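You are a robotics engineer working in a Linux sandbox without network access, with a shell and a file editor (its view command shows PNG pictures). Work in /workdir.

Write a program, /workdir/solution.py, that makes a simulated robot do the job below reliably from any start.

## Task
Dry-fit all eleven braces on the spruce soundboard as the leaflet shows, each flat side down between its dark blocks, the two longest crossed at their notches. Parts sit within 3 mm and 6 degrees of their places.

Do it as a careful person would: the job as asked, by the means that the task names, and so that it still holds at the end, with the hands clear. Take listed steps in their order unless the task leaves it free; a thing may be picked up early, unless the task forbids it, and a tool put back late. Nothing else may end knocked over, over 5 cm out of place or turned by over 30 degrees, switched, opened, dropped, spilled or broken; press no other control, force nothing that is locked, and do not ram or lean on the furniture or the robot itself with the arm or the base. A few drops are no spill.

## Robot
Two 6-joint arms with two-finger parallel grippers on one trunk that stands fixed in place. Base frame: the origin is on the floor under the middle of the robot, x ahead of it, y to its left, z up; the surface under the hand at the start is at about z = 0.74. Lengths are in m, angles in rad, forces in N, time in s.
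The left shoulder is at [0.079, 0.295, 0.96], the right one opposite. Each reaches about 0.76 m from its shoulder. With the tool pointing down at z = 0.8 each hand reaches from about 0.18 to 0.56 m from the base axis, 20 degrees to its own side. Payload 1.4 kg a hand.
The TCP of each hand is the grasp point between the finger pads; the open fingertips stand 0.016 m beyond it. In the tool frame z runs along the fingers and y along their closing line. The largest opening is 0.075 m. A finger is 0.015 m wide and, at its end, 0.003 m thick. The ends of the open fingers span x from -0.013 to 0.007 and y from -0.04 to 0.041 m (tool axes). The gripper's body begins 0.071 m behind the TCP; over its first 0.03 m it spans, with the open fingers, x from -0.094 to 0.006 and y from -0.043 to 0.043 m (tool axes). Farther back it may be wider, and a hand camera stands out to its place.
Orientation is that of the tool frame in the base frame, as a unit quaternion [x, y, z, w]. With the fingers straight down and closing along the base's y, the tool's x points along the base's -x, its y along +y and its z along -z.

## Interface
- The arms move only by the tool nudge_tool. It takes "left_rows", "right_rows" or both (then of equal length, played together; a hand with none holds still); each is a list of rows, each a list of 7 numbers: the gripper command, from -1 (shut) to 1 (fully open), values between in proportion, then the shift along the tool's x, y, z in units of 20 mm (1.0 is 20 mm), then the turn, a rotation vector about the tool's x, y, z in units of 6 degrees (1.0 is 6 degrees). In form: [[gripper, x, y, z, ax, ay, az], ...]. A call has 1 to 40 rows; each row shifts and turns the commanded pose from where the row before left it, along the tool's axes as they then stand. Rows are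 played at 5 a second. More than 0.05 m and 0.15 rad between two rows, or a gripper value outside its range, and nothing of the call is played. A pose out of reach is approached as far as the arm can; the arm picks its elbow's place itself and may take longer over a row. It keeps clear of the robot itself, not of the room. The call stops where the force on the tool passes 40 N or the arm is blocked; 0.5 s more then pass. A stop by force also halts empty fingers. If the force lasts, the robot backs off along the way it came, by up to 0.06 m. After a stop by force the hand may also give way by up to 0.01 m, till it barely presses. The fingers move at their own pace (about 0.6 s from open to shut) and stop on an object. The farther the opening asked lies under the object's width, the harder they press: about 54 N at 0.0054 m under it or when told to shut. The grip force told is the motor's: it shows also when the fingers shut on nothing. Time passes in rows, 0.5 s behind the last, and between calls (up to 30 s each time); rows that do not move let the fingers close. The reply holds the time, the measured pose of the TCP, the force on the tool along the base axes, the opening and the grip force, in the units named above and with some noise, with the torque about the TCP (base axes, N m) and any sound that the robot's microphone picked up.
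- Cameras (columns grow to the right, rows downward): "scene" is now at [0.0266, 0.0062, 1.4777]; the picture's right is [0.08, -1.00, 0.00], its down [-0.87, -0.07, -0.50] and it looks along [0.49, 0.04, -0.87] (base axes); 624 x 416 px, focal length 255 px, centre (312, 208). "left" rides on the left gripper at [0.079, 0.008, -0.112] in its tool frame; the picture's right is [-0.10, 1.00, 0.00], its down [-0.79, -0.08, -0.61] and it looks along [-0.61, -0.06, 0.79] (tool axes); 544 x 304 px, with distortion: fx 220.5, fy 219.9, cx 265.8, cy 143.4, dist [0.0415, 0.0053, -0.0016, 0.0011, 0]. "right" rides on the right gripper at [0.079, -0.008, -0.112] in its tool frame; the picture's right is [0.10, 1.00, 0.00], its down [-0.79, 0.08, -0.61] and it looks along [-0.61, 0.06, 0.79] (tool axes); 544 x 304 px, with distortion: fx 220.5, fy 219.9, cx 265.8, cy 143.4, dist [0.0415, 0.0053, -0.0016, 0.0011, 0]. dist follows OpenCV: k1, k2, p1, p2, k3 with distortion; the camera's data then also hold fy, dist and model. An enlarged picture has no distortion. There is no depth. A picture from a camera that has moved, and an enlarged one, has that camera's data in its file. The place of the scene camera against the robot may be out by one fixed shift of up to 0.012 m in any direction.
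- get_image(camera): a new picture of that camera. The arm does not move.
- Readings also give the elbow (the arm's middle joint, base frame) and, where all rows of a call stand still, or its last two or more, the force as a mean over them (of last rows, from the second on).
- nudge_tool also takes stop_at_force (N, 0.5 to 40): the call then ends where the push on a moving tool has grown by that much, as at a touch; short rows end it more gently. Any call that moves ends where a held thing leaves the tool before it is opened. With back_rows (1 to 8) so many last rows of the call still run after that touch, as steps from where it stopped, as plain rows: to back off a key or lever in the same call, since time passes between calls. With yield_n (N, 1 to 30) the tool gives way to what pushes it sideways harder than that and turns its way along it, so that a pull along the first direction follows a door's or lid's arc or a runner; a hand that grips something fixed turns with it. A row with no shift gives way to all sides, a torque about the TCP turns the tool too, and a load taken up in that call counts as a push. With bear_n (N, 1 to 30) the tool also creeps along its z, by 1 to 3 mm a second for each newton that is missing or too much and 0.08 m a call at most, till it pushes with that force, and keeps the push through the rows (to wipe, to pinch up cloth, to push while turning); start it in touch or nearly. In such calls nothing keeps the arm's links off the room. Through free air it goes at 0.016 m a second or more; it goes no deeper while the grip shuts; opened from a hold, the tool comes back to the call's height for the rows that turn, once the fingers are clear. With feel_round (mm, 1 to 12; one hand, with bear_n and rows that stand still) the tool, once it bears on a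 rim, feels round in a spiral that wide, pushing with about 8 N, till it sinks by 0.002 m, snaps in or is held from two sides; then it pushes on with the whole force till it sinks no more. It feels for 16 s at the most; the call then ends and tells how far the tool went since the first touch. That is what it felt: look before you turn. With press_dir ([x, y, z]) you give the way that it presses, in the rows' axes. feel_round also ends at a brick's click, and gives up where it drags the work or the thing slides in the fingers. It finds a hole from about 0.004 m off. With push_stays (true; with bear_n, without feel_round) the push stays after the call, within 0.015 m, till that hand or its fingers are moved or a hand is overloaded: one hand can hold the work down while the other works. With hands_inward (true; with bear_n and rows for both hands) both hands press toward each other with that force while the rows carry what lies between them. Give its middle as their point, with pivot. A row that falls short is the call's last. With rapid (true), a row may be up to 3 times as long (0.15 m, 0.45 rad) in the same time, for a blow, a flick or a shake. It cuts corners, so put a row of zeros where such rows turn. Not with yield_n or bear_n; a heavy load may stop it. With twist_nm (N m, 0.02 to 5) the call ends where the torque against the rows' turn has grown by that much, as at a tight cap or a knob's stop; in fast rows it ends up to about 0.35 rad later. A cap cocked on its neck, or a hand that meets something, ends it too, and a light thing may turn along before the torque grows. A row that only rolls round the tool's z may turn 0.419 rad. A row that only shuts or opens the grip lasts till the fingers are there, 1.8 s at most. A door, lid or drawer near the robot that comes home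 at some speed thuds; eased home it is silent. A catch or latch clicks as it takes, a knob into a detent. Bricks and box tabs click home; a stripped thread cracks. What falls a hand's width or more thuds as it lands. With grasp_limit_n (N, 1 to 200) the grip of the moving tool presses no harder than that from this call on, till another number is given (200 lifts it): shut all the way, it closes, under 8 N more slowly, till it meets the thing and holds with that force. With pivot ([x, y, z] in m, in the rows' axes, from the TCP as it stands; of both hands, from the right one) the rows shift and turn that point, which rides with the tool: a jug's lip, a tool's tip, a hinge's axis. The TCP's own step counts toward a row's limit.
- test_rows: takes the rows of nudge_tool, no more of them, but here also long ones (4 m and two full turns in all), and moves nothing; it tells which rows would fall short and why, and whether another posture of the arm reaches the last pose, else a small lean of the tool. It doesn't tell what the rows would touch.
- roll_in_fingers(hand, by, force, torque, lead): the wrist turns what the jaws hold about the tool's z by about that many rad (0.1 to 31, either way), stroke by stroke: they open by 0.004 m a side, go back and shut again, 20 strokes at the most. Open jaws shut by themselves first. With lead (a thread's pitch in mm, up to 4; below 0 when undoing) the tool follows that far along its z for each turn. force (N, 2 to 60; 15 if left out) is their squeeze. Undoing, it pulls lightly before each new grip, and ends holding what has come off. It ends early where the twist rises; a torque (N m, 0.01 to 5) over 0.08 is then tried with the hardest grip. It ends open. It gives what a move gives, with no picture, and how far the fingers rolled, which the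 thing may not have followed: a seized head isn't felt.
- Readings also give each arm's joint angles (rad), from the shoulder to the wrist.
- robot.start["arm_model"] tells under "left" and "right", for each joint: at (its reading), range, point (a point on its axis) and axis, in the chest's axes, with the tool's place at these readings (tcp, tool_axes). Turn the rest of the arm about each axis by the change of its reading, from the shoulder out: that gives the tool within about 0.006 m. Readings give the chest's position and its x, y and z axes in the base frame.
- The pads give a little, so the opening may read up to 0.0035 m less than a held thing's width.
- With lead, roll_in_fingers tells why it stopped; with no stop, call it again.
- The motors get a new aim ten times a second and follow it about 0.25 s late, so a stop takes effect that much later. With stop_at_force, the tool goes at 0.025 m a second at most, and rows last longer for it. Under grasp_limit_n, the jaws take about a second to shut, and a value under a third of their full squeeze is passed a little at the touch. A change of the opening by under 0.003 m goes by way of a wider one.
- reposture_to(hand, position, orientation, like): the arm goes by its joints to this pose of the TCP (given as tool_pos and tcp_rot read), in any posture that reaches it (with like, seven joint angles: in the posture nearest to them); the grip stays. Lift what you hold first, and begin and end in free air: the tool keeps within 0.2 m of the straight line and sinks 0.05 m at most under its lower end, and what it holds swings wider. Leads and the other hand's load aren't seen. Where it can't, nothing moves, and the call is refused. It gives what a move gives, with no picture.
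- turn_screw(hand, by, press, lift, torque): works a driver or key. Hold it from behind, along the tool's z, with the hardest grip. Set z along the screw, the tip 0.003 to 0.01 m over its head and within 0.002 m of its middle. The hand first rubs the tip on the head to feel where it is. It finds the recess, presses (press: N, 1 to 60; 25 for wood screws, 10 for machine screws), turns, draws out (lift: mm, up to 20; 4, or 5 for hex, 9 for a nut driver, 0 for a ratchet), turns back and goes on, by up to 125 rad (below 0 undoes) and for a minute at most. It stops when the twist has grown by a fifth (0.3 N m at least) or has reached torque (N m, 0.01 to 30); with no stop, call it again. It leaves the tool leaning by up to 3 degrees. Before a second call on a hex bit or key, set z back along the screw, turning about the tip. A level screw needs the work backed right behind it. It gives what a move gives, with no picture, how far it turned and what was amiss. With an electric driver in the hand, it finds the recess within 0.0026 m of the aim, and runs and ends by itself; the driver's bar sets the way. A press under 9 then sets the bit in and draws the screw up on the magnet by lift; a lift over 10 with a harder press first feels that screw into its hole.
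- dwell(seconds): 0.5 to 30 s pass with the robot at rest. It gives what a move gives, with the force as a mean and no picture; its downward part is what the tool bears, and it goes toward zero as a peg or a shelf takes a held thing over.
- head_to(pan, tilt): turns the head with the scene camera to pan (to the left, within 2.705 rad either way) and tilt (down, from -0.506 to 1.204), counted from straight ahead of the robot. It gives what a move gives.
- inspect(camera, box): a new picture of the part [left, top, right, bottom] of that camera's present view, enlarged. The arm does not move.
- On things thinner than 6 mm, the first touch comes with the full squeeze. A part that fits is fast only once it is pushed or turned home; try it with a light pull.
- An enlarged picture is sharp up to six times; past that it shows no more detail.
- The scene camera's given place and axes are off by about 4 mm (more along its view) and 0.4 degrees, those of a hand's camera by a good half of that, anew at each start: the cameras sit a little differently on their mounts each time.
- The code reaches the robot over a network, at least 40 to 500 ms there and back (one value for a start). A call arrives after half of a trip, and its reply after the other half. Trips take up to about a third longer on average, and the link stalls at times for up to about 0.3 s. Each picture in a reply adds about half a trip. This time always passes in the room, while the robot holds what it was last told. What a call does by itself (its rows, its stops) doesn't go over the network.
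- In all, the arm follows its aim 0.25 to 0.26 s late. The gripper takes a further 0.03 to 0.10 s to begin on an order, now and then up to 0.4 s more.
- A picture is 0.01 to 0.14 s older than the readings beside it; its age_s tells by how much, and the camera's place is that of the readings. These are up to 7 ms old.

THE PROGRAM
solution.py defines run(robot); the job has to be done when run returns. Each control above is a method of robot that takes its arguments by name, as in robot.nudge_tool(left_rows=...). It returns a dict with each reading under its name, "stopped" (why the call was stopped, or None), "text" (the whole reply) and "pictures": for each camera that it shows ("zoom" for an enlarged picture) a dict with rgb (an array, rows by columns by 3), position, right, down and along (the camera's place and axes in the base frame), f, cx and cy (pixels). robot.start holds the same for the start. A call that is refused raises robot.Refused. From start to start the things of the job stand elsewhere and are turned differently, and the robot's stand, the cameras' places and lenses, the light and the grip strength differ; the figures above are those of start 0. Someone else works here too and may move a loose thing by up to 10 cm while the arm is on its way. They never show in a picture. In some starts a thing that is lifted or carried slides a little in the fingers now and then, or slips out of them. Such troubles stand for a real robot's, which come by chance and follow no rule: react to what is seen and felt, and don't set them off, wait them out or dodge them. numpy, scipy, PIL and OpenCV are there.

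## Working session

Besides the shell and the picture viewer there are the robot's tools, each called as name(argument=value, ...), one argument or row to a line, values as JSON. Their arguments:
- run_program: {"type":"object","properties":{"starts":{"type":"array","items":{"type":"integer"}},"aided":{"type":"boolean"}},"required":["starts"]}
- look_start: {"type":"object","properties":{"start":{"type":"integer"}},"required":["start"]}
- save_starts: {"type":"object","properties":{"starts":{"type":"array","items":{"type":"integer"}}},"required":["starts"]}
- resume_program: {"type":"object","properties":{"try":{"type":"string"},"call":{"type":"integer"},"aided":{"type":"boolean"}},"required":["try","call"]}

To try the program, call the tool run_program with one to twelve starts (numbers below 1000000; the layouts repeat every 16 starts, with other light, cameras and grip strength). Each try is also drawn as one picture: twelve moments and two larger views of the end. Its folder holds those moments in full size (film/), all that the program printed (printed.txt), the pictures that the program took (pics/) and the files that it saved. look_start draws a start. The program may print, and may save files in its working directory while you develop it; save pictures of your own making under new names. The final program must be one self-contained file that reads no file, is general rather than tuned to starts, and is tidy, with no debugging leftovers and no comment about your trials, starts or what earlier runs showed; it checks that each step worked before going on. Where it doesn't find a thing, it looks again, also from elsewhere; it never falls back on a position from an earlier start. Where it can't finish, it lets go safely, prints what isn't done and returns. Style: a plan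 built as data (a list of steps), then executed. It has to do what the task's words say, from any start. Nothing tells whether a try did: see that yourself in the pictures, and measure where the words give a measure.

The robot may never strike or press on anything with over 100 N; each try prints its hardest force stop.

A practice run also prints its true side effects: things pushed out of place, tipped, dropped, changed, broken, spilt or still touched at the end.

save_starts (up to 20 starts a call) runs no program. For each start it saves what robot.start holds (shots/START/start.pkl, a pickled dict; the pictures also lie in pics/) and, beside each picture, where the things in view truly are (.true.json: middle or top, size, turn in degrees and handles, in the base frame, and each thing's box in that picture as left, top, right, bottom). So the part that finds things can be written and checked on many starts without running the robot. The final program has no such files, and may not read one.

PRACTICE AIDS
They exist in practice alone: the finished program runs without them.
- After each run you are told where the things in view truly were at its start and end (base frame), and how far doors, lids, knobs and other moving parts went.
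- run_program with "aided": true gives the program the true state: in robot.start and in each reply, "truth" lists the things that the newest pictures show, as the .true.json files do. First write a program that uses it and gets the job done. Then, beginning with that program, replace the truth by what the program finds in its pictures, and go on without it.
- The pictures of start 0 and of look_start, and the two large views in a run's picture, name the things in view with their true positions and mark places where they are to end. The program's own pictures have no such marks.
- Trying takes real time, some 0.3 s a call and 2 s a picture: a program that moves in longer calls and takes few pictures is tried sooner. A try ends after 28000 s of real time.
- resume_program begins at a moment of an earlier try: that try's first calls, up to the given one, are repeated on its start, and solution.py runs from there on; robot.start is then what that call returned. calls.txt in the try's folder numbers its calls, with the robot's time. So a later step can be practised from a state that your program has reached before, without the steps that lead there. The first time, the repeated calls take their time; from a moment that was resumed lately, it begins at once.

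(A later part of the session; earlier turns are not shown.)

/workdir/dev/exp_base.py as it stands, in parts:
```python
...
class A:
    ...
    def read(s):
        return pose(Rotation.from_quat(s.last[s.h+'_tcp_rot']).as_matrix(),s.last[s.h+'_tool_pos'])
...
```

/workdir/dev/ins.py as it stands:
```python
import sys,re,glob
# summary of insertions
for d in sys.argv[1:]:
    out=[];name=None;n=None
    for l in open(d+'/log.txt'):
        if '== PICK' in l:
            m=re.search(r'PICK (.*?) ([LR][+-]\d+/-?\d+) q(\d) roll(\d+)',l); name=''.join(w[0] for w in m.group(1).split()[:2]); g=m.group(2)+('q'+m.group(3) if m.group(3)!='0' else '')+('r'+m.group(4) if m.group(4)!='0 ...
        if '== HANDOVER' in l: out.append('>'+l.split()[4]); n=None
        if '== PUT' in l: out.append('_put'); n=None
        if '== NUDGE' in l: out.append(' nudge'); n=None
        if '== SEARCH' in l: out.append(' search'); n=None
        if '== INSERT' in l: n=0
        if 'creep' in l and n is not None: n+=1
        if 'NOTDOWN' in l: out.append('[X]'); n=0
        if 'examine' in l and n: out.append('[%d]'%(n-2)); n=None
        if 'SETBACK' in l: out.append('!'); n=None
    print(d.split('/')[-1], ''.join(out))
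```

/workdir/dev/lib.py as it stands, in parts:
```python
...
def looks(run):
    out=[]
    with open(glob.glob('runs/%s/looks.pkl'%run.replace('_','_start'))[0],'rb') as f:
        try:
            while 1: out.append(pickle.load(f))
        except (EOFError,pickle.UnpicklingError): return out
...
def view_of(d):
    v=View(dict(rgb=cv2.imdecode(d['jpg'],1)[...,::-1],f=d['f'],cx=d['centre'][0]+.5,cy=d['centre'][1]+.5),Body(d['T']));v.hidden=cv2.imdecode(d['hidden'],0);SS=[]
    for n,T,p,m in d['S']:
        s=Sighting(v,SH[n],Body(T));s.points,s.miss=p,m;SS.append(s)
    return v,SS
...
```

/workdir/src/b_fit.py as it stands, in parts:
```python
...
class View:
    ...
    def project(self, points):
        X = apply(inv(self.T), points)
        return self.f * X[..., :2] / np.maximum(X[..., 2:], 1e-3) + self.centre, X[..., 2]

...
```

View /workdir/runs/026_start117/film.png

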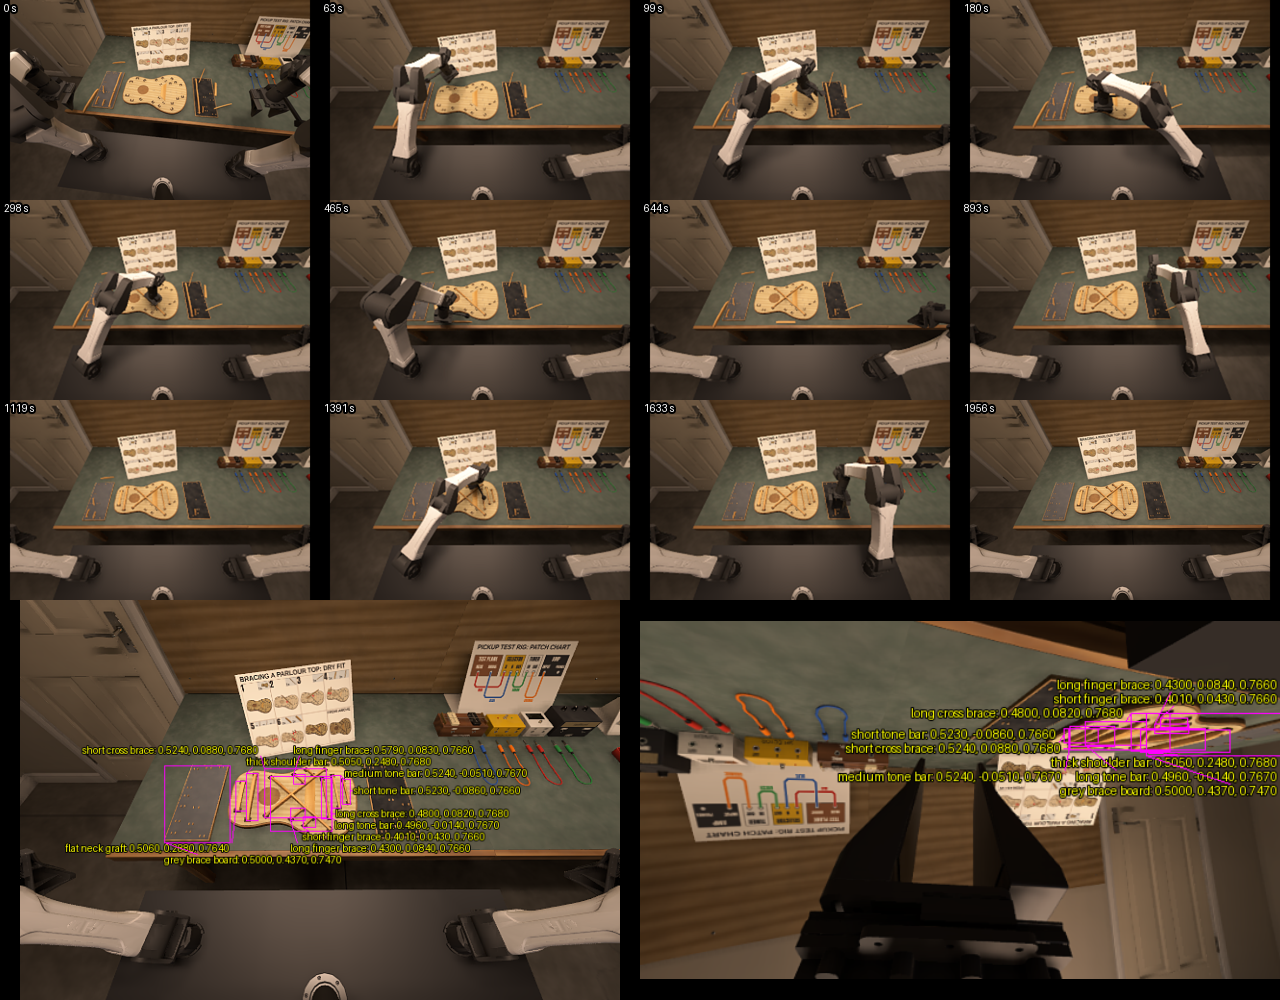

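```bash
cd /workdir; ls runs/026_start117 runs/026_start117/film; ls runs/026_start117/pics | tail -20; python3 dev/ins.py runs/026_start*; tail -75 runs/026_start117/log.txt | cut -c1-190
```

```text
runs/026_start117:
calls.txt
film
film.png
log.txt
looks.pkl
pics
printed.txt
solution.py

runs/026_start117/film:
00_0s.png
01_63s.png
02_99s.png
03_180s.png
04_298s.png
05_465s.png
06_644s.png
07_893s.png
08_1119s.png
09_1391s.png
10_1633s.png
11_1956s.png
968_zoom.json
968_zoom.png
977_zoom.json
977_zoom.png
979_zoom.json
979_zoom.png
980_zoom.json
980_zoom.png
983_zoom.json
983_zoom.png
986_zoom.json
986_zoom.png
987_zoom.json
987_zoom.png
991_zoom.json
991_zoom.png
993_zoom.json
993_zoom.png
994_zoom.json
994_zoom.png
026_start117  lc:L+0/-0[0] sc:R+0/27_put sc:L+9/14[2] fn:R+3/14_put fn:L+3/-0[0] ts:L+0/0[0] lt:R-10/48[0] mt:R+0/14[0] nudge st:L-3/14r32_put st:R+0/14[0] lf:L-0/44[0] lf:L+3/14[0] sf:L-0/-14! sf:R-0/-14_put sf:R+0/48[0] sf:L+7/14! sf:L+7/14[0]
026_start133  lc:L+0/-0[0] sc:R+0/-0_put sc:L+9/27[3] fn:R+0/14! fn:R-3/27q2! fn:R+7/14_put fn:L+3/-0! fn:L+3/14[0] ts:L+0/0[0] lt:R-14/44[0] mt:R+0/14[0] nudge st:L-6/14r32_put st:R-0/14[0] lf:L-0/44[0] lf:L+3/14[4] sf:R-4/37[0] sf:L+7/14[0]
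026_start18  lc:L-0/14[0] sc:R+9/-0[2] fn:R-7/37[0] ts:L-67/14! ts:L+6/14r16[0] lt:R+0/0[0] mt:R+0/27[0] st:L+0/14_put st:R+0/-0[0] lf:L+0/0_put lf:R-0/14[0] lf:L+0/14[2] sf:R+0/27[0] sf:L+0/14[0]
026_start38  lc:L+0/-0[0] sc:L+42/48[5] fn:R-3/0_put fn:L+3/-0[0] ts:L+0/14[0] lt:R+0/0[0] mt:R+0/0[0] st:L-3/27[0] lf:L+0/14[0] lf:L+0/0[0] sf:R+0/27[0] sf:L+0/0[0]
026_start43  lc:L+0/-0_put lc:R+0/0[0] sc:R+42/0[3] fn:R+0/37[0] ts:L+0/14[0] lt:R+24/27r24[0] mt:R-0/44[0] st:L+0/0_put st:R+3/-0[0] lf:L+0/0_put lf:R+0/27![X]_put lf:R+0/27[0] lf:L+0/27[4] sf:R+0/27[0] sf:L+0/27[0]
026_start47  lc:L+0/-0[0] sc:R+9/-0[2] fn:R-3/0_put fn:L+3/-0[0] ts:L+0/0[0] lt:R+5/14[0] mt:R-16/-0q1! mt:R+4/-0[0] st:L+0/0_put st:R+0/-0[0] lf:L-0/-14[0] lf:L-6/14[0] sf:R+4/14[0] sf:L+0/0[0]
026_start49  lc:L+0/-0[0] sc:L+68/48[9] fn:R-3/0_put fn:L+3/-0[0] ts:L+0/0[0] lt:R+0/0[0] mt:R+0/0[0] st:L-3/48[0] lf:L+0/-27[0] lf:L+0/0[0] sf:R+0/27[0] sf:L+0/0[0]
026_start50  lc:L-0/14[0] sc:R+9/-0[2] fn:R-7/37[0] ts:L-83/14_put ts:L+0/0[0] lt:R+0/0[0] mt:R+0/27[0] st:L+0/14_put st:R+0/-0[0] lf:L+0/0_put lf:R+3/14[0] lf:L+0/14[0] sf:R+0/27[0] sf:L+0/14[0]
026_start55  lc:L+0/-0[0] sc:L+85/48_put sc:L+9/14[2] fn:R+0/27_put fn:L+3/-0! fn:L+3/-0[0] ts:L+0/14[0] lt:R+0/14[0] mt:R+0/14[0] st:L-16/-0r24_put st:R+0/14[0] lf:L+0/0_put lf:R+3/37[0] lf:L+9/14q1>R-16/37[0] sf:R+0/37[0] sf:L+0/0[0]
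026_start59  lc:L+0/-0_put lc:R+0/0[0] sc:R+42/0[2] fn:R+0/37[0] ts:L+0/14[0] lt:R-10/27r24[0] mt:R-0/44! mt:R+8/-0r8[0] st:L+0/0_put st:R+3/-0[0] lf:L+0/0_put lf:R+0/27[0] lf:L+0/27[5] sf:R+0/27[0] sf:L+0/27[0]
026_start65  lc:L+0/-0[0] sc:L+60/48[7] fn:R-3/0_put fn:L+3/-0[0] ts:L+0/0[0] lt:R+0/0[0] mt:R+0/0[0] st:L+13/0q3! st:L-6/48[0] lf:L+0/-27[0] lf:L+0/0[0] sf:R+0/27[0] sf:L+0/0[0]
026_start76  lc:L+0/-0_put lc:R+0/14[0] sc:R+9/14[3] fn:R+17/-14_put fn:L+3/-0[0] ts:L-61/14q1>R-0/37[0] lt:R-10/14[0] mt:R+16/0q1>L-20/-0_put mt:R+0/14[5] st:L+0/0_put st:R+3/-0[0] lf:L+0/0_put lf:R+0/27[0] lf:L+0/14[0] sf:R+0/27[0] sf:L+0/14[2]
 614 1289   inhand 91%233,96%382,83%415 48/48 26/26 80/93 0.69 slid [-0.3  0.1  0.   0.5 -0.7] ends [-0.9  0.2 -0.1 22.5 20.9] 
 615 1294   creep [ 0  0  0] ends [-0.1 -0.2 -0.1  1.3  1.7]
 616 1297   creep [ 0  0  1] ends [-1.1 -0.6 -0.7 -0.2 -0.6]
 621 1301   inhand 86%218,97%374,87%406 40/43 20/20 38/42 0.60 slid [-0.   0.1  0.2 -0.   0.8] ends [-1.1  0.  -0.  -0.3  0.1] 
 635 1333   examine 92%250,60%258,96%455 111/112 102/110 75/103 0.74 SEAT [-0.8 -0.1 -0.  -0.   0. ] roll 1 cam [ 0.5  0.1  0.3] 
 643 1333 survey XXXXXXX.... board [ 0.  0.  0.]
 643 1333 == PICK long finger brace L-0/44 q0 roll0 c0.6 [ 390.7  476.6  750. ]
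 650 1352   examine 0%0,65%532,54%252 59/64 60/60 64/68 0.85 moved [-0.7 -0.4 -0.4  0.5  0. ] roll -0 cam [-0.1  0.5  0. ] 
 652 1361   home 0 [-0.6  0.   1.3] [-0.6  0.   1.3]
 653 1364   close: off [-0.5  0.  -1.3] gap 5.5 of 6.0 F 24.1
 655 1368 == INSERT
 662 1386   inhand 94%168,98%105,80%320 20/27 0/0 13/13 0.41 slid [ 0.6  0.5  0.4  0.8  0.6] ends [ 4.2 -1.  -1.2 54.6 54. ] 
 668 1394   inhand 97%153,89%136,78%314 20/26 0/0 0/0 0.26 slid [ 0.  -0.2 -0.2  0.4  0.2] ends [-1.   1.   0.8 19.3 18.8] 
 669 1400   creep [ 0  0  0] ends [ 1.  -1.7 -1.7  4.9  4.9]
 670 1403   creep [ 0  0  4] ends [ 1.6  1.1  1.2  1.1  0.8]
 675 1407   inhand 79%115,94%170,78%296 0/0 0/0 0/0 0.26 slid [-0. -0.  0. -0. -0.] ends [-0.4  0.5  0.3  0.8  0.5] 
 689 1440   examine 97%176,95%157,94%445 55/55 45/51 49/54 0.71 SEAT [-0.2  0.2  0.1 -0.  -0. ] roll -0 cam [ 0.5 -0.2 -0.1] 
 697 1440 survey XXXXXXXX... board [ 0. -0. -0.]
 697 1440 == PICK long finger brace L+3/14 q0 roll0 c0.1 [ 480.8  464.4  750.2]
 705 1468   examine 74%25,0%0,89%26 74/76 70/71 76/76 0.91 moved [-0.3 -0.2 -0.2  0.4  0.2] roll 0 cam [ 0.2  0.1 -0.5] 
 709 1481   home 2 [ 0.6  1.2  3.4] [-0.1  0.7  0.7]
 710 1483   close: off [-0.4  0.7 -0.6] gap 5.7 of 6.0 F 24.2
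 712 1488 == INSERT
 718 1498   inhand 92%400,91%412,87%339 30/31 31/32 10/12 0.65 slid [-0.3  0.2  0.2  0.4  0. ] ends [-3.5  2.9  3.9 42.  40.4] 
 724 1507   inhand 92%370,88%344,91%295 31/31 33/33 0/0 0.59 slid [-0.   0.1  0.1  0.  -0.2] ends [-0.5 -0.1 -0.  20.3 20.1] 
 725 1513   creep [ 0  0  0] ends [-0.8  1.4  1.6  0.9  0.9]
 726 1516   creep [ 0  0  0] ends [-1.1  0.2  0.3  0.3  0. ]
 731 1520   inhand 86%282,90%298,90%260 30/30 26/27 22/37 0.61 slid [-0.1 -0.2 -0.2 -0.1 -0.3] ends [-1.1 -0.5 -0.4  0.3 -0.3] 
 745 1554   examine 92%283,93%295,87%413 64/64 71/75 52/60 0.80 SEAT [-0.8 -0.2 -0.2 -0.  -0. ] roll 0 cam [ 0.6 -0.3  0.2] 
 753 1554 survey XXXXXXXXX.. board [ 0. -0.  0.]
 753 1554 == PICK short finger brace L-0/-14 q0 roll0 c0.1 [ 375.9  428.6  750. ]
 760 1577   examine 65%35,84%161,83%215 54/54 52/54 62/62 0.88 moved [-0.1 -0.1 -0.1  0.   0.4] roll -1 cam [ 0.   0.5 -0.2] 
 764 1590   home 2 [ 0.5 -0.2  2.6] [-0.6  0.8  0.5]
 766 1594 SETBACK the fingers did not get hold of the short finger brace
 766 1594   close: off [ 0.7  0.8 -0.4] gap 24.1 of 6.0 F 0.0
 781 1610 survey XXXXXXXXX.. board [-0.  0. -0.]
 781 1610 == PICK short finger brace R-0/-14 q0 roll0 c0.1 [ 400.8 -237.7  750. ]
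 789 1634   examine 87%53,93%136,82%317 62/62 58/58 62/62 0.85 moved [-0.9  0.5  0.5  1.2  1.1] roll 2 cam [-0.1  0.1 -0.6] 
 793 1647   home 2 [-0.  -0.6  1.8] [ 0.9 -0.6  1.6]
 794 1650   close: off [-0.6 -0.5 -1.8] gap 5.9 of 6.0 F 24.3
 796 1655 == PUT [335. -75. 740.]
 802 1668   inhand 87%222,0%0,77%203 24/24 23/23 9/9 0.69 slid [-0.9 -0.  -0.  -0.1 -0.1] ends [-3.3  3.3  2.6 60.9 60.8] 
 804 1677   creep [ 0  0  3] ends [ 1.2  0.1  0.4  4.6  4.6]
 805 1680   creep [ 0  0  0] ends [ 1.5  0.5  0.4 -0.1  0.1]
 819 1698 survey XXXXXXXXX.. board [ 0.  0.  0.]
 819 1698 == PICK short finger brace R+0/48 q0 roll0 c0.7 [333.6 -74.  740. ]
 826 1718   examine 90%193,80%164,80%254 62/62 48/58 44/56 0.71 moved [-0.   0.1  0.1 -0.1  0.1] roll 0 cam [ 0.   0.7  0.2] 
 829 1729   home 1 [ 0.4  1.   2.1] [ 0.2  0.1  1.5]
 830 1732   close: off [-1.1 -0.2 -1. ] gap 5.5 of 6.0 F 23.9
 832 1737 == INSERT
 838 1747   inhand 89%133,95%227,83%224 11/13 5/5 39/47 0.58 slid [-0.1  0.   0.   0.2 -0.1] ends [ 1.8 -3.  -2.8 56.7 57.4] 
 844 1756   inhand 83%159,92%153,85%270 13/13 0/0 41/43 0.71 slid [-0.7 -0.  -0.   0.2 -0.1] ends [  1.    0.2   0.1  23.7  23.6] 
 845 1761   creep [ 0  0  0] ends [ 1.4 -1.9 -2.1  3.9  4.4]
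 846 1765   creep [ 0  0  3] ends [-2.2 -1.9 -2.1 -1.3 -1.5]
 851 1768   inhand 72%107,93%150,85%272 0/0 0/0 15/15 0.52 slid [-0.4 -0.  -0.   0.1  0. ] ends [-1.   0.2  0.1 -0.  -0.3] 
 865 1803   examine 86%151,86%152,92%335 36/36 18/21 37/42 0.62 SEAT [-0.2  0.   0.1 -0.  -0. ] roll 0 cam [ 1.1  1.  -0.3] 
 873 1803 survey XXXXXXXXXX. board [-0. -0. -0.]
 873 1803 == PICK short finger brace L+7/14 q0 roll0 c0.3 [ 375.9  428.5  750.2]
 880 1822   examine 70%35,64%255,80%242 54/54 47/53 61/62 0.87 moved [-0.2 -0.4 -0.1  0.5  0. ] roll -0 cam [ 0.1 -0.  -0.1] 
 883 1833   home 1 [-1.   1.   2.4] [-1.  -0.2  0. ]
 885 1838 SETBACK the fingers did not get hold of the short finger brace
 885 1838   close: off [ 1.  -0.2 -0.3] gap 24.1 of 6.0 F 0.0
 900 1853 survey XXXXXXXXXX. board [-0.  0. -0.]
 900 1853 == PICK short finger brace L+7/14 q0 roll0 c0.5 [ 375.7  428.   750.5]
 907 1872   examine 70%35,80%398,80%258 54/54 52/54 60/62 0.86 moved [-0.1  0.  -0.1 -0.   0. ] roll -0 cam [-0.1  0.2 -0.3] 
 910 1883   home 1 [-0.5  1.2  1.6] [ 0.4 -0.2  1.3]
 911 1886   close: off [-0.7 -0.3 -1.2] gap 5.5 of 6.0 F 23.8
 913 1891 == INSERT
 919 1903   inhand 91%335,88%343,87%304 25/31 29/31 7/7 0.63 slid [ 0.4  0.4  0.4  0.  -0.1] ends [  1.2   3.3   3.3  50.7  51.3] 
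 925 1912   inhand 91%276,85%248,87%300 25/29 31/32 3/6 0.56 slid [-0.5 -0.1 -0.1  0.7  0.4] ends [-2.9 -0.   0.  20.6 19.8] 
 926 1918   creep [ 0  0  0] ends [-0.6  1.2  1.4  1.   1. ]
 927 1921   creep [ 0  0  0] ends [-0.5  0.2 -0.   1.   0.8]
 932 1925   inhand 89%215,86%235,86%252 28/29 24/26 12/18 0.61 slid [-0.2 -0.  -0.   0.  -0.1] ends [-0.5 -0.3 -0.4  0.7  0.3] 
 945 1952   examine 88%338,87%326,84%348 48/50 57/59 35/44 0.77 SEAT [-0.3 -0.2 -0.2  0.   0. ] roll 0 cam [ 0.4 -0.3 -0.3] 
 953 1952 survey XXXXXXXXXXX board [ 0.  0.  0.]
```

```bash
cd /workdir && cat dev/v3.py | head -40; python3 - <<'E'
exec(open('dev/lib.py').read())
L=looks('026_117')
l=[x for x in L if x['tag']=='survey'][-1]
v,_=view_of(l['views'][0])
p,_=v.project(np.array([[0.505,0.1,0.76]]))
x,y=p[0].astype(int)
a=v.rgb[y-260:y+260,x-400:x+400].astype('u1')
l=[x for x in L if x['call']==760][0]
v,_=view_of(l['views'][-1]);b=v.rgb.astype('u1')
b=cv2.resize(b,(930,520))
cv2.imwrite('dev/a.png',np.hstack([a,b])[...,::-1])
E
grep -n -E '^ *(764|765|766|884|885)' runs/026_start117/calls.txt | cut -c1-300
```

```text
exec(open('dev/lib.py').read())
# python3 dev/v3.py run:call ... : crops round the brace in each view
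ims=[]
for a in sys.argv[1:]:
    r,c=a.split(':');L=looks(r);l=min(L,key=lambda l:abs(l['call']-int(c)))
    row=[]
    for d in l['views']:
        v,SS=view_of(d)
        if SS: row.append(crop(SS,m=40,size=(420,260)))
    ims+=row+[np.zeros((10,10,3),'u1')]*(3-len(row))
grid(ims,3)
764:764 1589.9 s nudge_tool
765:765 1592.3 s nudge_tool
766:766 1594.3 s nudge_tool
884:884 1835.5 s nudge_tool
885:885 1837.5 s nudge_tool
```

View /workdir/dev/a.png

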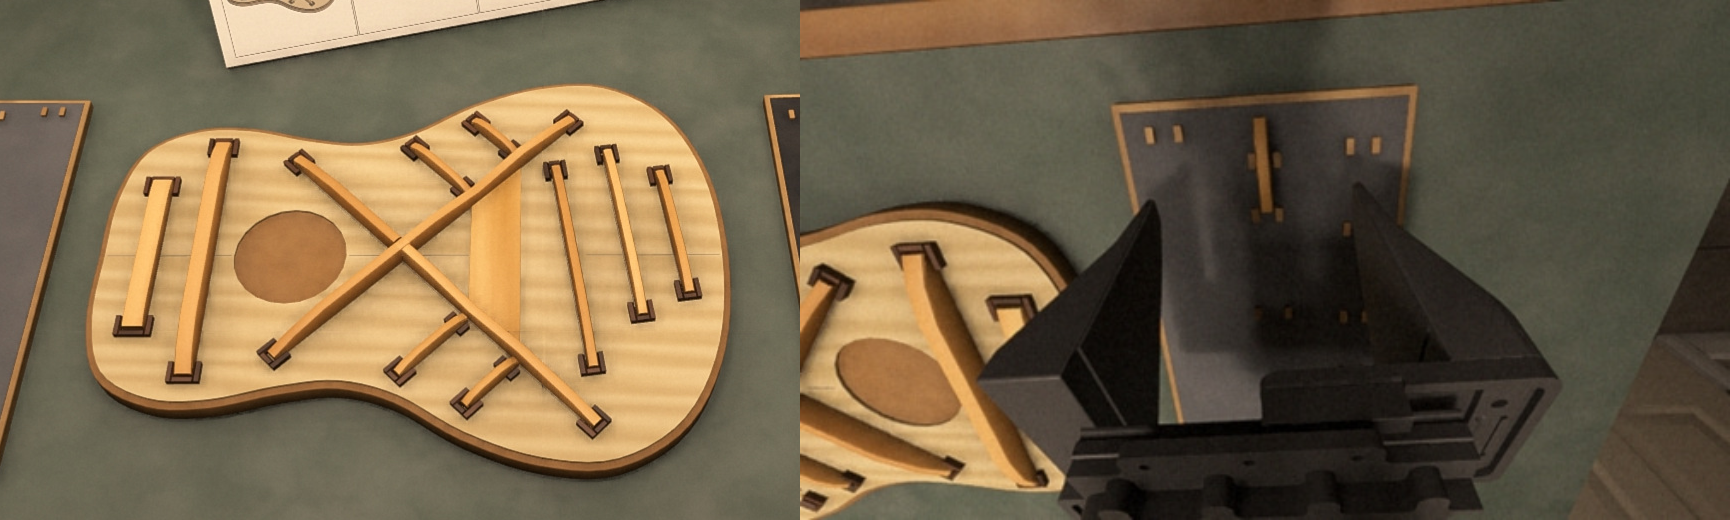

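```bash
cd /workdir && rm -rf runs/026_*/pics; cat src/f_plan.py
```

```text
# ---------------------------------------------------------------- choosing grips and places

TIP_HEIGHT = 2 * MM
STAND_OFF = pose(None, -0.05 * EZ)
PITCHES = np.array([0, 14, -14, 27, -27, 37, 44, 48]) * DEG
ROLLS = np.outer([8, 16, 24, 28, 32, 40], [1, -1]).ravel() * DEG
PLAYS = np.array([0, 2.5, 4.5, 7, 10]) * MM  # Room between a brace and each open finger ...
PLAY_COSTS = np.array([np.inf, 2.0, 0.5, 0.1, 0])  # ... and what speaks against having no more.


@functools.cache
def grips(shape, quarter):
    """The grips from above on a brace rolled by quarter: tool poses in its frame, widths held and costs."""
    reach, found = shape.length / 2 - 9 * MM, []
    least_height = 0.75 * shape.height if quarter % 2 else min(10.5 * MM, shape.height)
    for x in np.linspace(-reach, reach, 2 * min(int(reach / (3 * MM)), 16) + 1):
        height = shape.top(x)
        if abs(x - shape.notch) < 15 * MM or height < least_height:
            continue
        for heading, pitch in itertools.product((0, math.pi), PITCHES):
            R = tool_turn(heading, pitch)
            G = inv(shape.rolled(quarter)) @ pose(R, (x - (R @ PAD_POINT)[0], 0, TIP_HEIGHT - (PAD @ R[2]).min()))
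            if quarter % 2:
                G[2, 3] = height / 2
            marks = apply(inv(G), shape.marks)
            mark_in_view = ((marks[:, 0] > 0.008) & (marks[:, 0] < 0.06)).any()
            cost = pitch ** 2 + 10 * (x / shape.length) ** 2 + 4 * abs(x) + 0.15 * (not mark_in_view)
            on_taper = quarter % 2 and height < shape.height
            found.append((G, height if quarter % 2 else shape.width, cost + on_taper))
    return tuple(np.array(column) for column in zip(*found))


def bearing_point(shape):
    """Where a brace first bears on something as it goes into its seat."""
    return (shape.notch if shape is SHORT_CROSS else 0) * EX


def standing_off(arm, seat):
    """How far the held brace's bearing point is from its place, in the seat's axes."""
    point = apply(arm.hold, bearing_point(arm.load.shape))
    return (apply(arm.T, point) - apply(carrying(arm.load.shape, seat, arm.hold), point)) @ seat[:3, :3]


def leverage(shape, G):
    """What speaks against seating a brace with the grips G: far from where it bears, it turns in the fingers."""
    lever = G[..., 0, :] @ np.r_[PAD_POINT, 1] - bearing_point(shape)[0]
    return np.square(lever / (0.035 if shape is SHORT_CROSS else 0.06))


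def gripped_quarter(hold):
    """The roll in which a held brace would lie if it were put down with the fingers from above."""
    return round(math.atan2(-hold[2, 1], -hold[2, 2]) / (math.pi / 2)) % 4


def squared(shape, hold):
    """A brace's pose in the tool's axes once the closing pads have centred it and turned it flat to them."""
    footing = hold @ inv(shape.rolled(gripped_quarter(hold)))
    grip = apply(inv(hold), PAD_POINT)[0] * EX
    grip[2] = shape.top(grip[0]) / 2
    across = footing[:3, 1] * np.sign(footing[1, 1])
    R = rot(unit(np.cross(across, EY)) * math.acos(min(across[1], 1.0))) @ hold[:3, :3]
    return pose(R, apply(hold, grip) * [1, 0, 1] - R @ grip)


def carrying(shape, poses, hold):
    """The tool poses that bring a held brace to resting poses, or just above if the fingertips stand out below it."""
    tips = apply(shape.rolled(gripped_quarter(hold)) @ inv(hold), PAD)[:, 2].min()
    return pose(None, max(-tips, 0) * EZ) @ np.asarray(poses) @ inv(hold)


def swept_by_hand(count):
    """Points over the hand and over what its fingers sweep as they open, count of them across each pad."""
    rims = [np.vstack([np.linspace(a, b, 5) for a, b in zip(half, half[1:])]) for half in (FINGER[:6], FINGER[:5:-1])]
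    fingers = [(x, part * (0.018 + thick), z) for part in np.linspace(-1, 1, count + 3)
               for x, z, thick in np.linspace(*rims, count).reshape(-1, 3)]
    return np.vstack([filled(HAND_SOLIDS, 5), fingers])


@functools.cache
def stroke_postures():
    """Many ways to hold the tool at five points of a stroke, and what speaks against each.

    The tips of the shut fingers rest on the origin, and the arm points along x.
    """
    random, count, stages = np.random.default_rng(0), 6000, []
    tilts = np.column_stack([random.normal(0, 0.3, count), random.uniform(-1.15, 0.5, count), np.zeros(count)])
    upright = np.array([tool_turn(heading) for heading in random.uniform(-2.2, 2.2, count)])
    for righting in np.linspace(0, random.uniform(0, 0.35, (count, 1)), 5):
        poses = np.tile(np.eye(4), (count, 1, 1))
        poses[:, :3, :3] = Rotation.from_rotvec(tilts * (1 - righting)).as_matrix() @ upright
        poses[:, :3, 3] = -poses[:, :3, :3] @ FINGERTIP
        poses[:, 2, 3] -= apply_each(poses, Room.FINGERS)[..., 2].min(1)
        stages.append(poses)
    return np.array(stages), np.square(tilts).sum(1)


def nudges(shape, quarter):
    """Ways to shift a lying brace with shut fingers: the point touched and the change, in its footing's frame,
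    and how far the tool's z may point along the stroke. Trailing fingers pin the brace, so that it does not turn.
    """
    reach, width = shape.length / 2, shape.across(quarter)[0]
    swings = (0.45, 40 * DEG), (1.0, 0.012 / reach)  # A free brace turns near its middle, one at a wall about its end.
    for end, side in itertools.product((-1, 1), (-1, 1)):
        touch = np.array([end * (reach - 10 * MM), side * width / 2, 0])
        for part, angle in swings:
            pivot = pose(None, -part * end * reach * EX)
            yield touch, pivot @ pose(rot(-end * side * angle * EZ)) @ inv(pivot), (-0.25, 1)
        for far in (0.02, 0.045):
            yield touch, pose(None, -side * far * EY), (-1, -0.6)
    for sign, far in itertools.product((-1, 1), (0.025, 0.06)):
        yield sign * reach * EX, pose(None, -sign * far * EX), (-1, 1)
        yield sign * width / 2 * EY, pose(None, -sign * far * EY), (-0.25, 1)


def best_of_each_turn(poses, costs, span=1.0):
    """Among grips with a finite cost, the cheapest one for each orientation and each span (m) along the brace."""
    best = {}
    for i in np.argsort(costs):
        if np.isfinite(costs[i]):
            best.setdefault((*np.round(poses[i][:3, :3], 2).ravel(), round(poses[i][0, 3] / span)), i)
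    return list(best.values())


def cheapest(options):
    return min((option for option in options if option), key=lambda option: option.cost, default=None)


class Room:
    """Tells where a hand fits among the things on the table."""
    RIM = np.vstack([np.linspace(a, b, 5) for a, b in zip(FINGER, FINGER[1:])])
    FINGERS = np.array([(x, side * (1e-6 + outer * thick), z) for x, z, thick in RIM
                        for outer in (0, 1) for side in (-1, 1)])
    HAND = filled(HAND_SOLIDS)

    def __init__(self, relief):
        self.relief, self.near, self.far = relief, relief.widened(MM), relief.widened(12 * MM)

    def fingers_fit(self, poses, gaps):
        points = apply_each(poses, self.FINGERS + np.reshape(gaps, (-1, 1, 1)) / 2 * np.sign(self.FINGERS) * EY)
        return (points[..., 2] > self.near.at(points) - MM).all(1)

    def fits(self, poses, gaps):
        points = apply_each(poses, self.HAND)
        return (points[..., 2] > self.far.at(points) + 4 * MM).all(1) & self.fingers_fit(poses, gaps)

    def play(self, poses, widths):
        """For tool poses round things of these widths: the index of the largest play that the fingers can have."""
        wider = [self.fingers_fit(poses, widths + 2 * play) for play in PLAYS[1:]]
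        return np.cumprod(wider, 0).sum(0) * self.fits(poses, widths)

    def opening(self, T, width):
        return width + 2 * PLAYS[max(self.play(T[None], width)[0], 1)]

    def admits(self, arm, T, gap):
        """Whether a tool pose will do, if only just."""
        in_reach = arm.model.strain(inv(arm.drift) @ T, ArmModel.WORKING) < np.inf
        return in_reach and self.fits(shifted(T, MM * EZ)[None], gap)[0]

    def effort(self, arm, poses, widths):
        """What speaks against each of these tool poses; infinite where the hand cannot get or does not fit."""
        effort = arm.model.strain(poses)
        able = np.isfinite(effort)
        effort[able] += PLAY_COSTS[self.play(poses[able], np.broadcast_to(widths, len(poses))[able])]
        return effort


Step = collections.namedtuple("Step", "action details")  # A method of Workshop, and its arguments.
Option = collections.namedtuple("Option", "cost steps")
Pick = collections.namedtuple("Pick", "cost arm ready span grip width hold")
Pick.__doc__ = """The tool's poses in the brace's frame, open round a span and shut on a width, and the hold it gets."""


class Planner:
    """Chooses the steps that bring one brace into its slot or nearer to it; without a slot, out of the way."""
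    REGRIP_COST, HAND_OVER_COST, NUDGE_COST, DETOUR_COST, RIGHTING_COST = 1.2, 3.0, 4.0, 9.0, 25.0
    RUN_UPS = (18 * MM, 0), (13 * MM, 0.5), (9 * MM, 1.5)  # Before a nudge, and what speaks against each.
    GIVING, TAKING = cKDTree(swept_by_hand(10)), swept_by_hand(2)

    def __init__(self, arms, bench, brace, slot, random, whim=0.0):
        self.arms, self.bench, self.brace, self.shape, self.random = arms, bench, brace, brace.shape, random
        self.whim = whim  # How much chance has a say, so that a choice that has failed is not made again and again.
        self.room, self.crowded = Room(bench.relief(without=brace)), Room(bench.relief())
        self.seats = [] if slot is None else slot.seats(bench.soundboard)

    def from_table(self):
        """The best way on from where the brace lies, or None."""
        picks = self.picks(self.brace.T) or self.picks(self.brace.T, ROLLS)
        doubt = picks[0].cost + 2 * self.brace.attempts if picks else np.inf
        if doubt > self.NUDGE_COST:
            nudge = self.nudge()
            if not picks or nudge and nudge.cost < doubt:
                return nudge

        def after(pick, option):
            return option and Option(pick.cost + option.cost, [Step("pick_up", (self.brace, pick))] + option.steps)

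        best = cheapest(after(pick, self.into_slot(pick.arm, pick.hold)) for pick in picks)
        for arm in self.arms.values():
            own = [pick for pick in picks if pick.arm is arm]
            span = self.shape.length / 5
            for i in best_of_each_turn([inv(pick.hold) for pick in own], [pick.cost for pick in own], span):
                limit = best.cost - own[i].cost if best else np.inf
                best = cheapest([best, after(own[i], self.from_hand(arm, own[i].hold, limit))])
        return best or self.nudge()

    def from_hand(self, arm, hold, limit=np.inf):
        """The best way on with the brace held so, or None. Ways that cost more than limit may be left out."""
        best = self.into_slot(arm, hold)
        for way, least in ((self.onto_spot, self.REGRIP_COST), (self.into_other_hand, self.HAND_OVER_COST)):
            if least < min(limit, best.cost if best else np.inf):
                best = cheapest([best, way(arm, hold)])
        return best

    def picks(self, T, rolls=(0,)):
        """The ways to grip the brace at the pose T, best first. A rolled tool reaches farther across a brace."""
        quarter = self.shape.footing(T)[1]
        (G, widths, costs), lying = grips(self.shape, quarter), self.shape.rolled(quarter)
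        (width, height), found = self.shape.across(quarter), []
        for arm, roll in itertools.product(self.arms.values(), rolls):
            sin, cos, above = abs(math.sin(roll)), math.cos(roll), height - TIP_HEIGHT
            bite = above * cos - width * sin  # How far the upper finger gets past the brace's edge.
            if bite < 1.1 * MM:
                continue
            tip = pose(None, (0, -np.sign(roll) * width / 2, TIP_HEIGHT))
            shut = tip @ pose(rot(roll * EX)) @ inv(tip)
            wider = width * (cos - 1) + above * sin
            ready = shifted(shut @ pose(None, np.sign(roll) * wider / 2 * EY), 4.5 * MM * sin * EZ)
            ready, shut = (inv(lying) @ change @ lying @ G for change in (ready, shut))
            totals = costs + self.room.effort(arm, T @ ready, widths + wider) + abs(2 * roll) + (3 * roll) ** 4
            totals += max(4 - bite / MM, 0) ** 3 + self.whim * self.random.random(len(G))
            found += [Pick(totals[i], arm, ready[i], widths[i] + wider, shut[i], widths[i], inv(G[i]))
                      for i in np.flatnonzero(totals < np.inf)]
        return sorted(found, key=lambda pick: pick.cost)

    def into_slot(self, arm, hold):
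        if not self.seats or gripped_quarter(hold):
            return None
        efforts = self.room.effort(arm, carrying(self.shape, self.seats, hold), self.shape.width)
        if efforts.min() == np.inf:
            return None
        step = Step("insert", (arm, self.seats[efforts.argmin()]))
        return Option(efforts.min() + leverage(self.shape, inv(hold)), [step])

    def free_spots(self):
        """Level places with room round them, as footing frames, and what speaks against going on from each."""
        xs, ys, yaws = np.arange(0.2, 0.66, 0.015), np.arange(-0.66, 0.67, 0.015), np.arange(0, 360, 15) * DEG
        spots = np.repeat([pose(rot(yaw * EZ)) for yaw in yaws], len(xs) * len(ys), 0)
        spots[:, :2, 3] = np.tile(list(itertools.product(xs, ys)), (len(yaws), 1))
        spots[:, 2, 3] = self.room.relief.at(spots[:, :3, 3])
        spots = spots[spots[:, 2, 3] < SOUNDBOARD_Z - MM]
        lowest = Relief(-self.room.relief.heights * self.bench.clear).widened(self.shape.width / 2 + 10 * MM)
        along = np.linspace(*self.shape.ends, int(self.shape.length / (8 * MM)) + 2)

        def has_room(margin):
            highest = self.room.relief.widened(self.shape.width / 2 + margin)
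            return highest.at(apply_each(spots, along)).max(1) < spots[:, 2, 3] + MM

        spots = spots[lowest.at(apply_each(spots, np.linspace(*self.shape.ends, 5) * 0.7)).max(1) < MM - spots[:, 2, 3]]
        spots = spots[has_room(4 * MM)]
        remote = np.linalg.norm(spots[:, :2, 3] - (0.33, 0), axis=1)
        onward = self.DETOUR_COST + 10 * remote if self.seats else np.zeros(len(spots))
        G, widths, costs = grips(self.shape, 0)
        for arm, seat in itertools.product(self.arms.values(), self.seats):
            totals = costs + self.room.effort(arm, seat @ G, widths) + leverage(self.shape, G)
            for i in best_of_each_turn(G, totals, span=0.1):
                onward = np.minimum(onward, totals[i] + 3 * arm.model.strain(spots @ G[i]))
        return spots, onward + remote + 3 * ~has_room(12 * MM)

    def onto_spot(self, arm, hold):
        """Puts the brace down where it can be gripped anew."""
        spots, onward = self.free_spots
        quarter = gripped_quarter(hold)
        lying = spots @ self.shape.rolled(quarter)
        poses = carrying(self.shape, lying, hold)
        best = np.argsort(onward + 2 * arm.model.strain(poses))[:60]
        totals = onward[best] + 2 * self.room.effort(arm, poses[best], self.shape.across(quarter)[0])
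        if not np.isfinite(totals).any():
            return None
        cost = totals.min() + self.REGRIP_COST + self.RIGHTING_COST * min(quarter, 4 - quarter)
        return Option(cost, [Step("put_down", (arm, lying[best[totals.argmin()]]))])

    def into_other_hand(self, giver, hold):
        """Hands the brace over in the air. The new grip is from its top or, if that is too far round, its side."""
        taker = self.arms[OTHER[giver.hand]]
        G, widths, costs = grips(self.shape, 1 if gripped_quarter(hold) == 2 else 0)
        gaps = np.minimum(self.GIVING.query(apply_each(hold @ G, self.TAKING), distance_upper_bound=0.03)[0], 0.03)
        tips = self.TAKING[:, 2] > -0.035
        spare = np.minimum(gaps[:, tips].min(1) - 5 * MM, gaps[:, ~tips].min(1) - 16 * MM)
        costs = np.where(spare > 0, costs + 1.4 - 100 * spare, np.inf)
        if self.seats and gripped_quarter(hold) != 2:
            efforts = [self.room.effort(taker, seat @ G, widths) for seat in self.seats]
            ranks = costs + np.minimum(np.min(efforts, 0) + leverage(self.shape, G), 2 * self.REGRIP_COST)
        else:
            ranks = costs
        options = []
        for i in best_of_each_turn(G, ranks)[:6]:
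            cost, T = self.meeting_place(giver, inv(hold), taker, G[i])
            then = cost < np.inf and cheapest(way(taker, inv(G[i])) for way in (self.into_slot, self.onto_spot))
            if then:
                step = Step("hand_over", (giver, T, Pick(0, taker, G[i], widths[i], G[i], widths[i], inv(G[i]))))
                options.append(Option(self.HAND_OVER_COST + costs[i] + cost + then.cost, [step] + then.steps))
        return cheapest(options)

    def meeting_place(self, giver, giving, taker, taking):
        """The cost of the best pose in the air for a brace that two hands grip so, and that pose."""
        up = -unit((giving[:3, 2] + taking[:3, 2]) * [0, 1, 1])
        level = pose(np.array([EX, np.cross(up, EX), up])) @ pose(None, -(giving[:3, 3] + taking[:3, 3]) / 2)
        frames = np.tile(np.eye(4), (1500, 1, 1))
        angles = self.random.uniform(-1, 1, (len(frames), 2)) * (0.3, math.pi)
        frames[:, :3, :3] = Rotation.from_euler("xz", angles).as_matrix()
        frames[:, :3, 3] = self.random.uniform((0.28, -0.3, 0.82), (0.6, 0.3, 0.82), (len(frames), 3))
        totals = angles[:, 0] ** 2 + 3 * np.linalg.norm(frames[:, :2, 3] - self.bench.soundboard[:2, 3], axis=1) + 0.8
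        parts = [(giver, frames @ level @ giving), (taker, frames @ level @ taking)]
        for arm, poses in parts:
            totals += arm.model.strain(poses) + arm.model.strain(poses @ STAND_OFF)
            totals -= 2 * SIDE[arm.hand] * apply_each(poses, WRIST_IN_TOOL[None])[:, 0, 1]
        for i in np.argsort(totals)[:min(8, np.isfinite(totals).sum())]:
            one, other = (arm.limbs_at(poses[i]) for arm, poses in parts)
            if cKDTree(one).query(other)[0].min() > 0.05 and all(self.room.play(p[[i]], 0.03) for _, p in parts):
                return totals[i], frames[i] @ level
        return np.inf, None

    def nudge(self):
        """Where no good grip fits, the shut fingers shift the brace along the table toward where one does."""
        (footing, quarter), options = self.shape.footing(self.brace.T), []
        for touch, change, leads in nudges(self.shape, quarter):
            onward = self.prospect(footing @ change @ self.shape.rolled(quarter))
            if onward == np.inf:
                continue
            first, last, chance = apply(footing, touch), apply(footing @ change, touch), self.random.random()
            for arm, (run_up, doubt) in itertools.product(self.arms.values(), self.RUN_UPS):
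                option = self.stroke(arm, first - run_up * unit(last - first), last, leads)
                if option:
                    doubt += self.NUDGE_COST + onward + (self.whim + 2 * self.brace.attempts) * chance
                    options.append(Option(option.cost + doubt, option.steps))
        return cheapest(options)

    def stroke(self, arm, first, last, leads):
        """The best way to draw an arm's shut fingers along the table from one point to another, or None."""
        (postures, costs), out = stroke_postures(), first - arm.model.shoulder[:3, 3]
        way = [pose(rot(math.atan2(out[1], out[0]) * EZ), at + MM * EZ) @ poses
               for at, poses in zip(np.linspace(first, last, len(postures)), postures)]
        lead = way[0][:, :3, 2] @ unit(last - first)
        totals = costs + 20 * np.maximum(lead - 0.2, 0) ** 2 + arm.model.strain(way[0]) + arm.model.strain(way[-1])
        totals[lead != np.clip(lead, *leads)] = np.inf
        able = np.argsort(totals)[:min(300, np.isfinite(totals).sum())]
        for poses in way:
            able = able[self.room.fits(poses[able], 0)]
        if not len(able):
            return None
        grazing = ~self.crowded.fingers_fit(pose(None, 3 * MM * unit(last - first)) @ way[0][able], 0)
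        totals = 0.5 * totals[able] + grazing
        best = able[totals.argmin()]
        return Option(totals.min(), [Step("nudge", (self.brace, arm, way[0][best], way[-1][best]))])

    def prospect(self, T):
        """What speaks against sliding the brace to the pose T, or somewhat beyond, and against going on from there."""
        way = np.array([between(self.brace.T, T, part) for part in np.linspace(0.15, 1.4, 9)])
        swept, (along, across) = apply_each(way, self.shape.edges[:, 0]), np.abs(offset(self.brace.T, T)[:2])
        walls = -Relief(-self.room.relief.heights).widened(MM + 0.15 * along).at(swept)  # A grazed wall only guides it.
        supported = lookup(self.bench.clear, Relief.GRID.pixels(swept[-1])).mean()
        if (walls > swept[..., 2] + 3 * MM).any() or supported < 0.75:
            return np.inf
        picks = self.picks(T) or self.picks(T, ROLLS)
        risk_of_toppling, farther = 20 * across, self.remoteness(T) - self.remoteness(self.brace.T)
        onward = min(picks[0].cost if picks else np.inf, 2 * self.DETOUR_COST + 150 * farther)
        return risk_of_toppling + 40 * farther + onward

    def remoteness(self, T):
        """How far a pose lies outside the ring round a shoulder in which an arm works with ease."""
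        reaches = [np.linalg.norm((arm.model.shoulder - T)[:2, 3]) for arm in self.arms.values()]
        return min(max(reach - 0.52, 0.28 - reach, 0) for reach in reaches)
```

```bash
cd /workdir && grep -n -i 'pin\b\|pins\|peg' src/*.py | head -30; sed -n '/^class Relief/,/^class Brace/p' src/d_survey.py | head -90
```

```text
src/a_kin.py:134:    spin = np.arctan2(-(x * across).sum(-1), (y * across).sum(-1))
src/a_kin.py:141:    return np.stack([swing, lift, elbow, nod - lift - elbow + math.pi, lean, spin], -1), FULL_STRETCH - d
src/c_shapes.py:177:def pegs(holders):
src/c_shapes.py:178:    """The middles of a tray's pegs, for holders given as (brace, x, y) in mm."""
src/c_shapes.py:189:PEG_PATTERNS = [
src/c_shapes.py:190:    pegs([(LONG_CROSS, 0, -48), (SHOULDER_BAR, 52, 0), (SHORT_FINGER, -115, 0), (LONG_FINGER, -112, 48),
src/c_shapes.py:192:    pegs([(SHORT_CROSS, 0, 48), (LONG_TONE, 62, 0), (SHORT_FINGER, -105, 0), (NECK_GRAFT, -88, -48),
src/d_survey.py:327:            patterns = [pattern * [way, way, 1] for pattern in PEG_PATTERNS for way in (1, -1)]
src/d_survey.py:328:            for peg in max(patterns, key=lambda p: lookup(warm > 0, view.project(apply(T, p))[0]).mean()):
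src/d_survey.py:329:                self.ground.add(apply(T, peg + box((-4, -2, 0), (4, 2, 0)) * MM))
src/f_plan.py:101:    and how far the tool's z may point along the stroke. Trailing fingers pin the brace, so that it does not turn.
class Relief:
    """The height of what stands on the table, by the millimetre."""
    GRID = Grid(MM)

    def __init__(self, heights):
        self.heights = heights

    @classmethod
    def level(cls):
        return cls(np.full(cls.GRID.shape, TABLE_Z, np.float32))

    def at(self, points):
        return lookup(self.heights, self.GRID.pixels(points))

    def add(self, outline, convex=True):
        """Raises the ground within an outline to the outline's highest point."""
        pixels = np.clip(self.GRID.pixels(outline), 0, np.array(self.GRID.shape[::-1]) - 2)
        (left, top), (right, bottom) = pixels.min(0).astype(int), pixels.max(0).astype(int) + 2
        part, corners = self.heights[top:bottom, left:right], np.round((pixels - [left, top]) * 8).astype(np.int32)
        patch = np.zeros_like(part)
        cv2.fillPoly(patch, [cv2.convexHull(corners) if convex else corners], float(outline[:, 2].max()), shift=3)
        np.maximum(part, patch, out=part)

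    def with_braces(self, braces):
        relief = Relief(self.heights.copy())
        for brace in braces:
            sections = apply(brace.T, brace.shape.sections)
            for one, other in zip(sections, sections[1:]):
                cuts = np.linspace(one, other, int(np.linalg.norm(other[0] - one[0]) / (8 * MM)) + 2)
                for i in range(1, len(cuts)):
                    relief.add(cuts[i - 1:i + 1].reshape(-1, 3))
        return relief

    def widened(self, by):
        return Relief(grown(self.heights, round(by / MM)))

    def hides(self, points, eye):
        steps = np.arange(1.5, 45, 1.5)[:, None] * MM
        line = points[:, None] + unit(eye - points)[..., None, :] * steps
        return (self.at(line) > line[..., 2] + 0.7 * MM).any(-1)

    def rest(self, shape, quarter, place, yaw):
        """The pose in which a brace comes to lie at that place, on whatever is under it."""
        along = np.linspace(-0.48, 0.48, 60) * shape.length
        across = np.array([-0.25, 0.25]) * shape.across(quarter)[0]
        level = pose(rot(yaw * EZ), place)
        ground = self.at(apply(level, along[:, None, None] * EX + across[:, None] * EY)).min(1)
        slopes = np.linspace(-0.6, 0.6, 481)
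        lifts = (ground - slopes[:, None] * along).max(1)
        best = np.argmin(lifts + np.abs(slopes) * MM)
        tilted = pose(level[:3, :3] @ rot(-math.atan(slopes[best]) * EY), (place[0], place[1], lifts[best]))
        return tilted @ shape.rolled(quarter)


class Brace:
```

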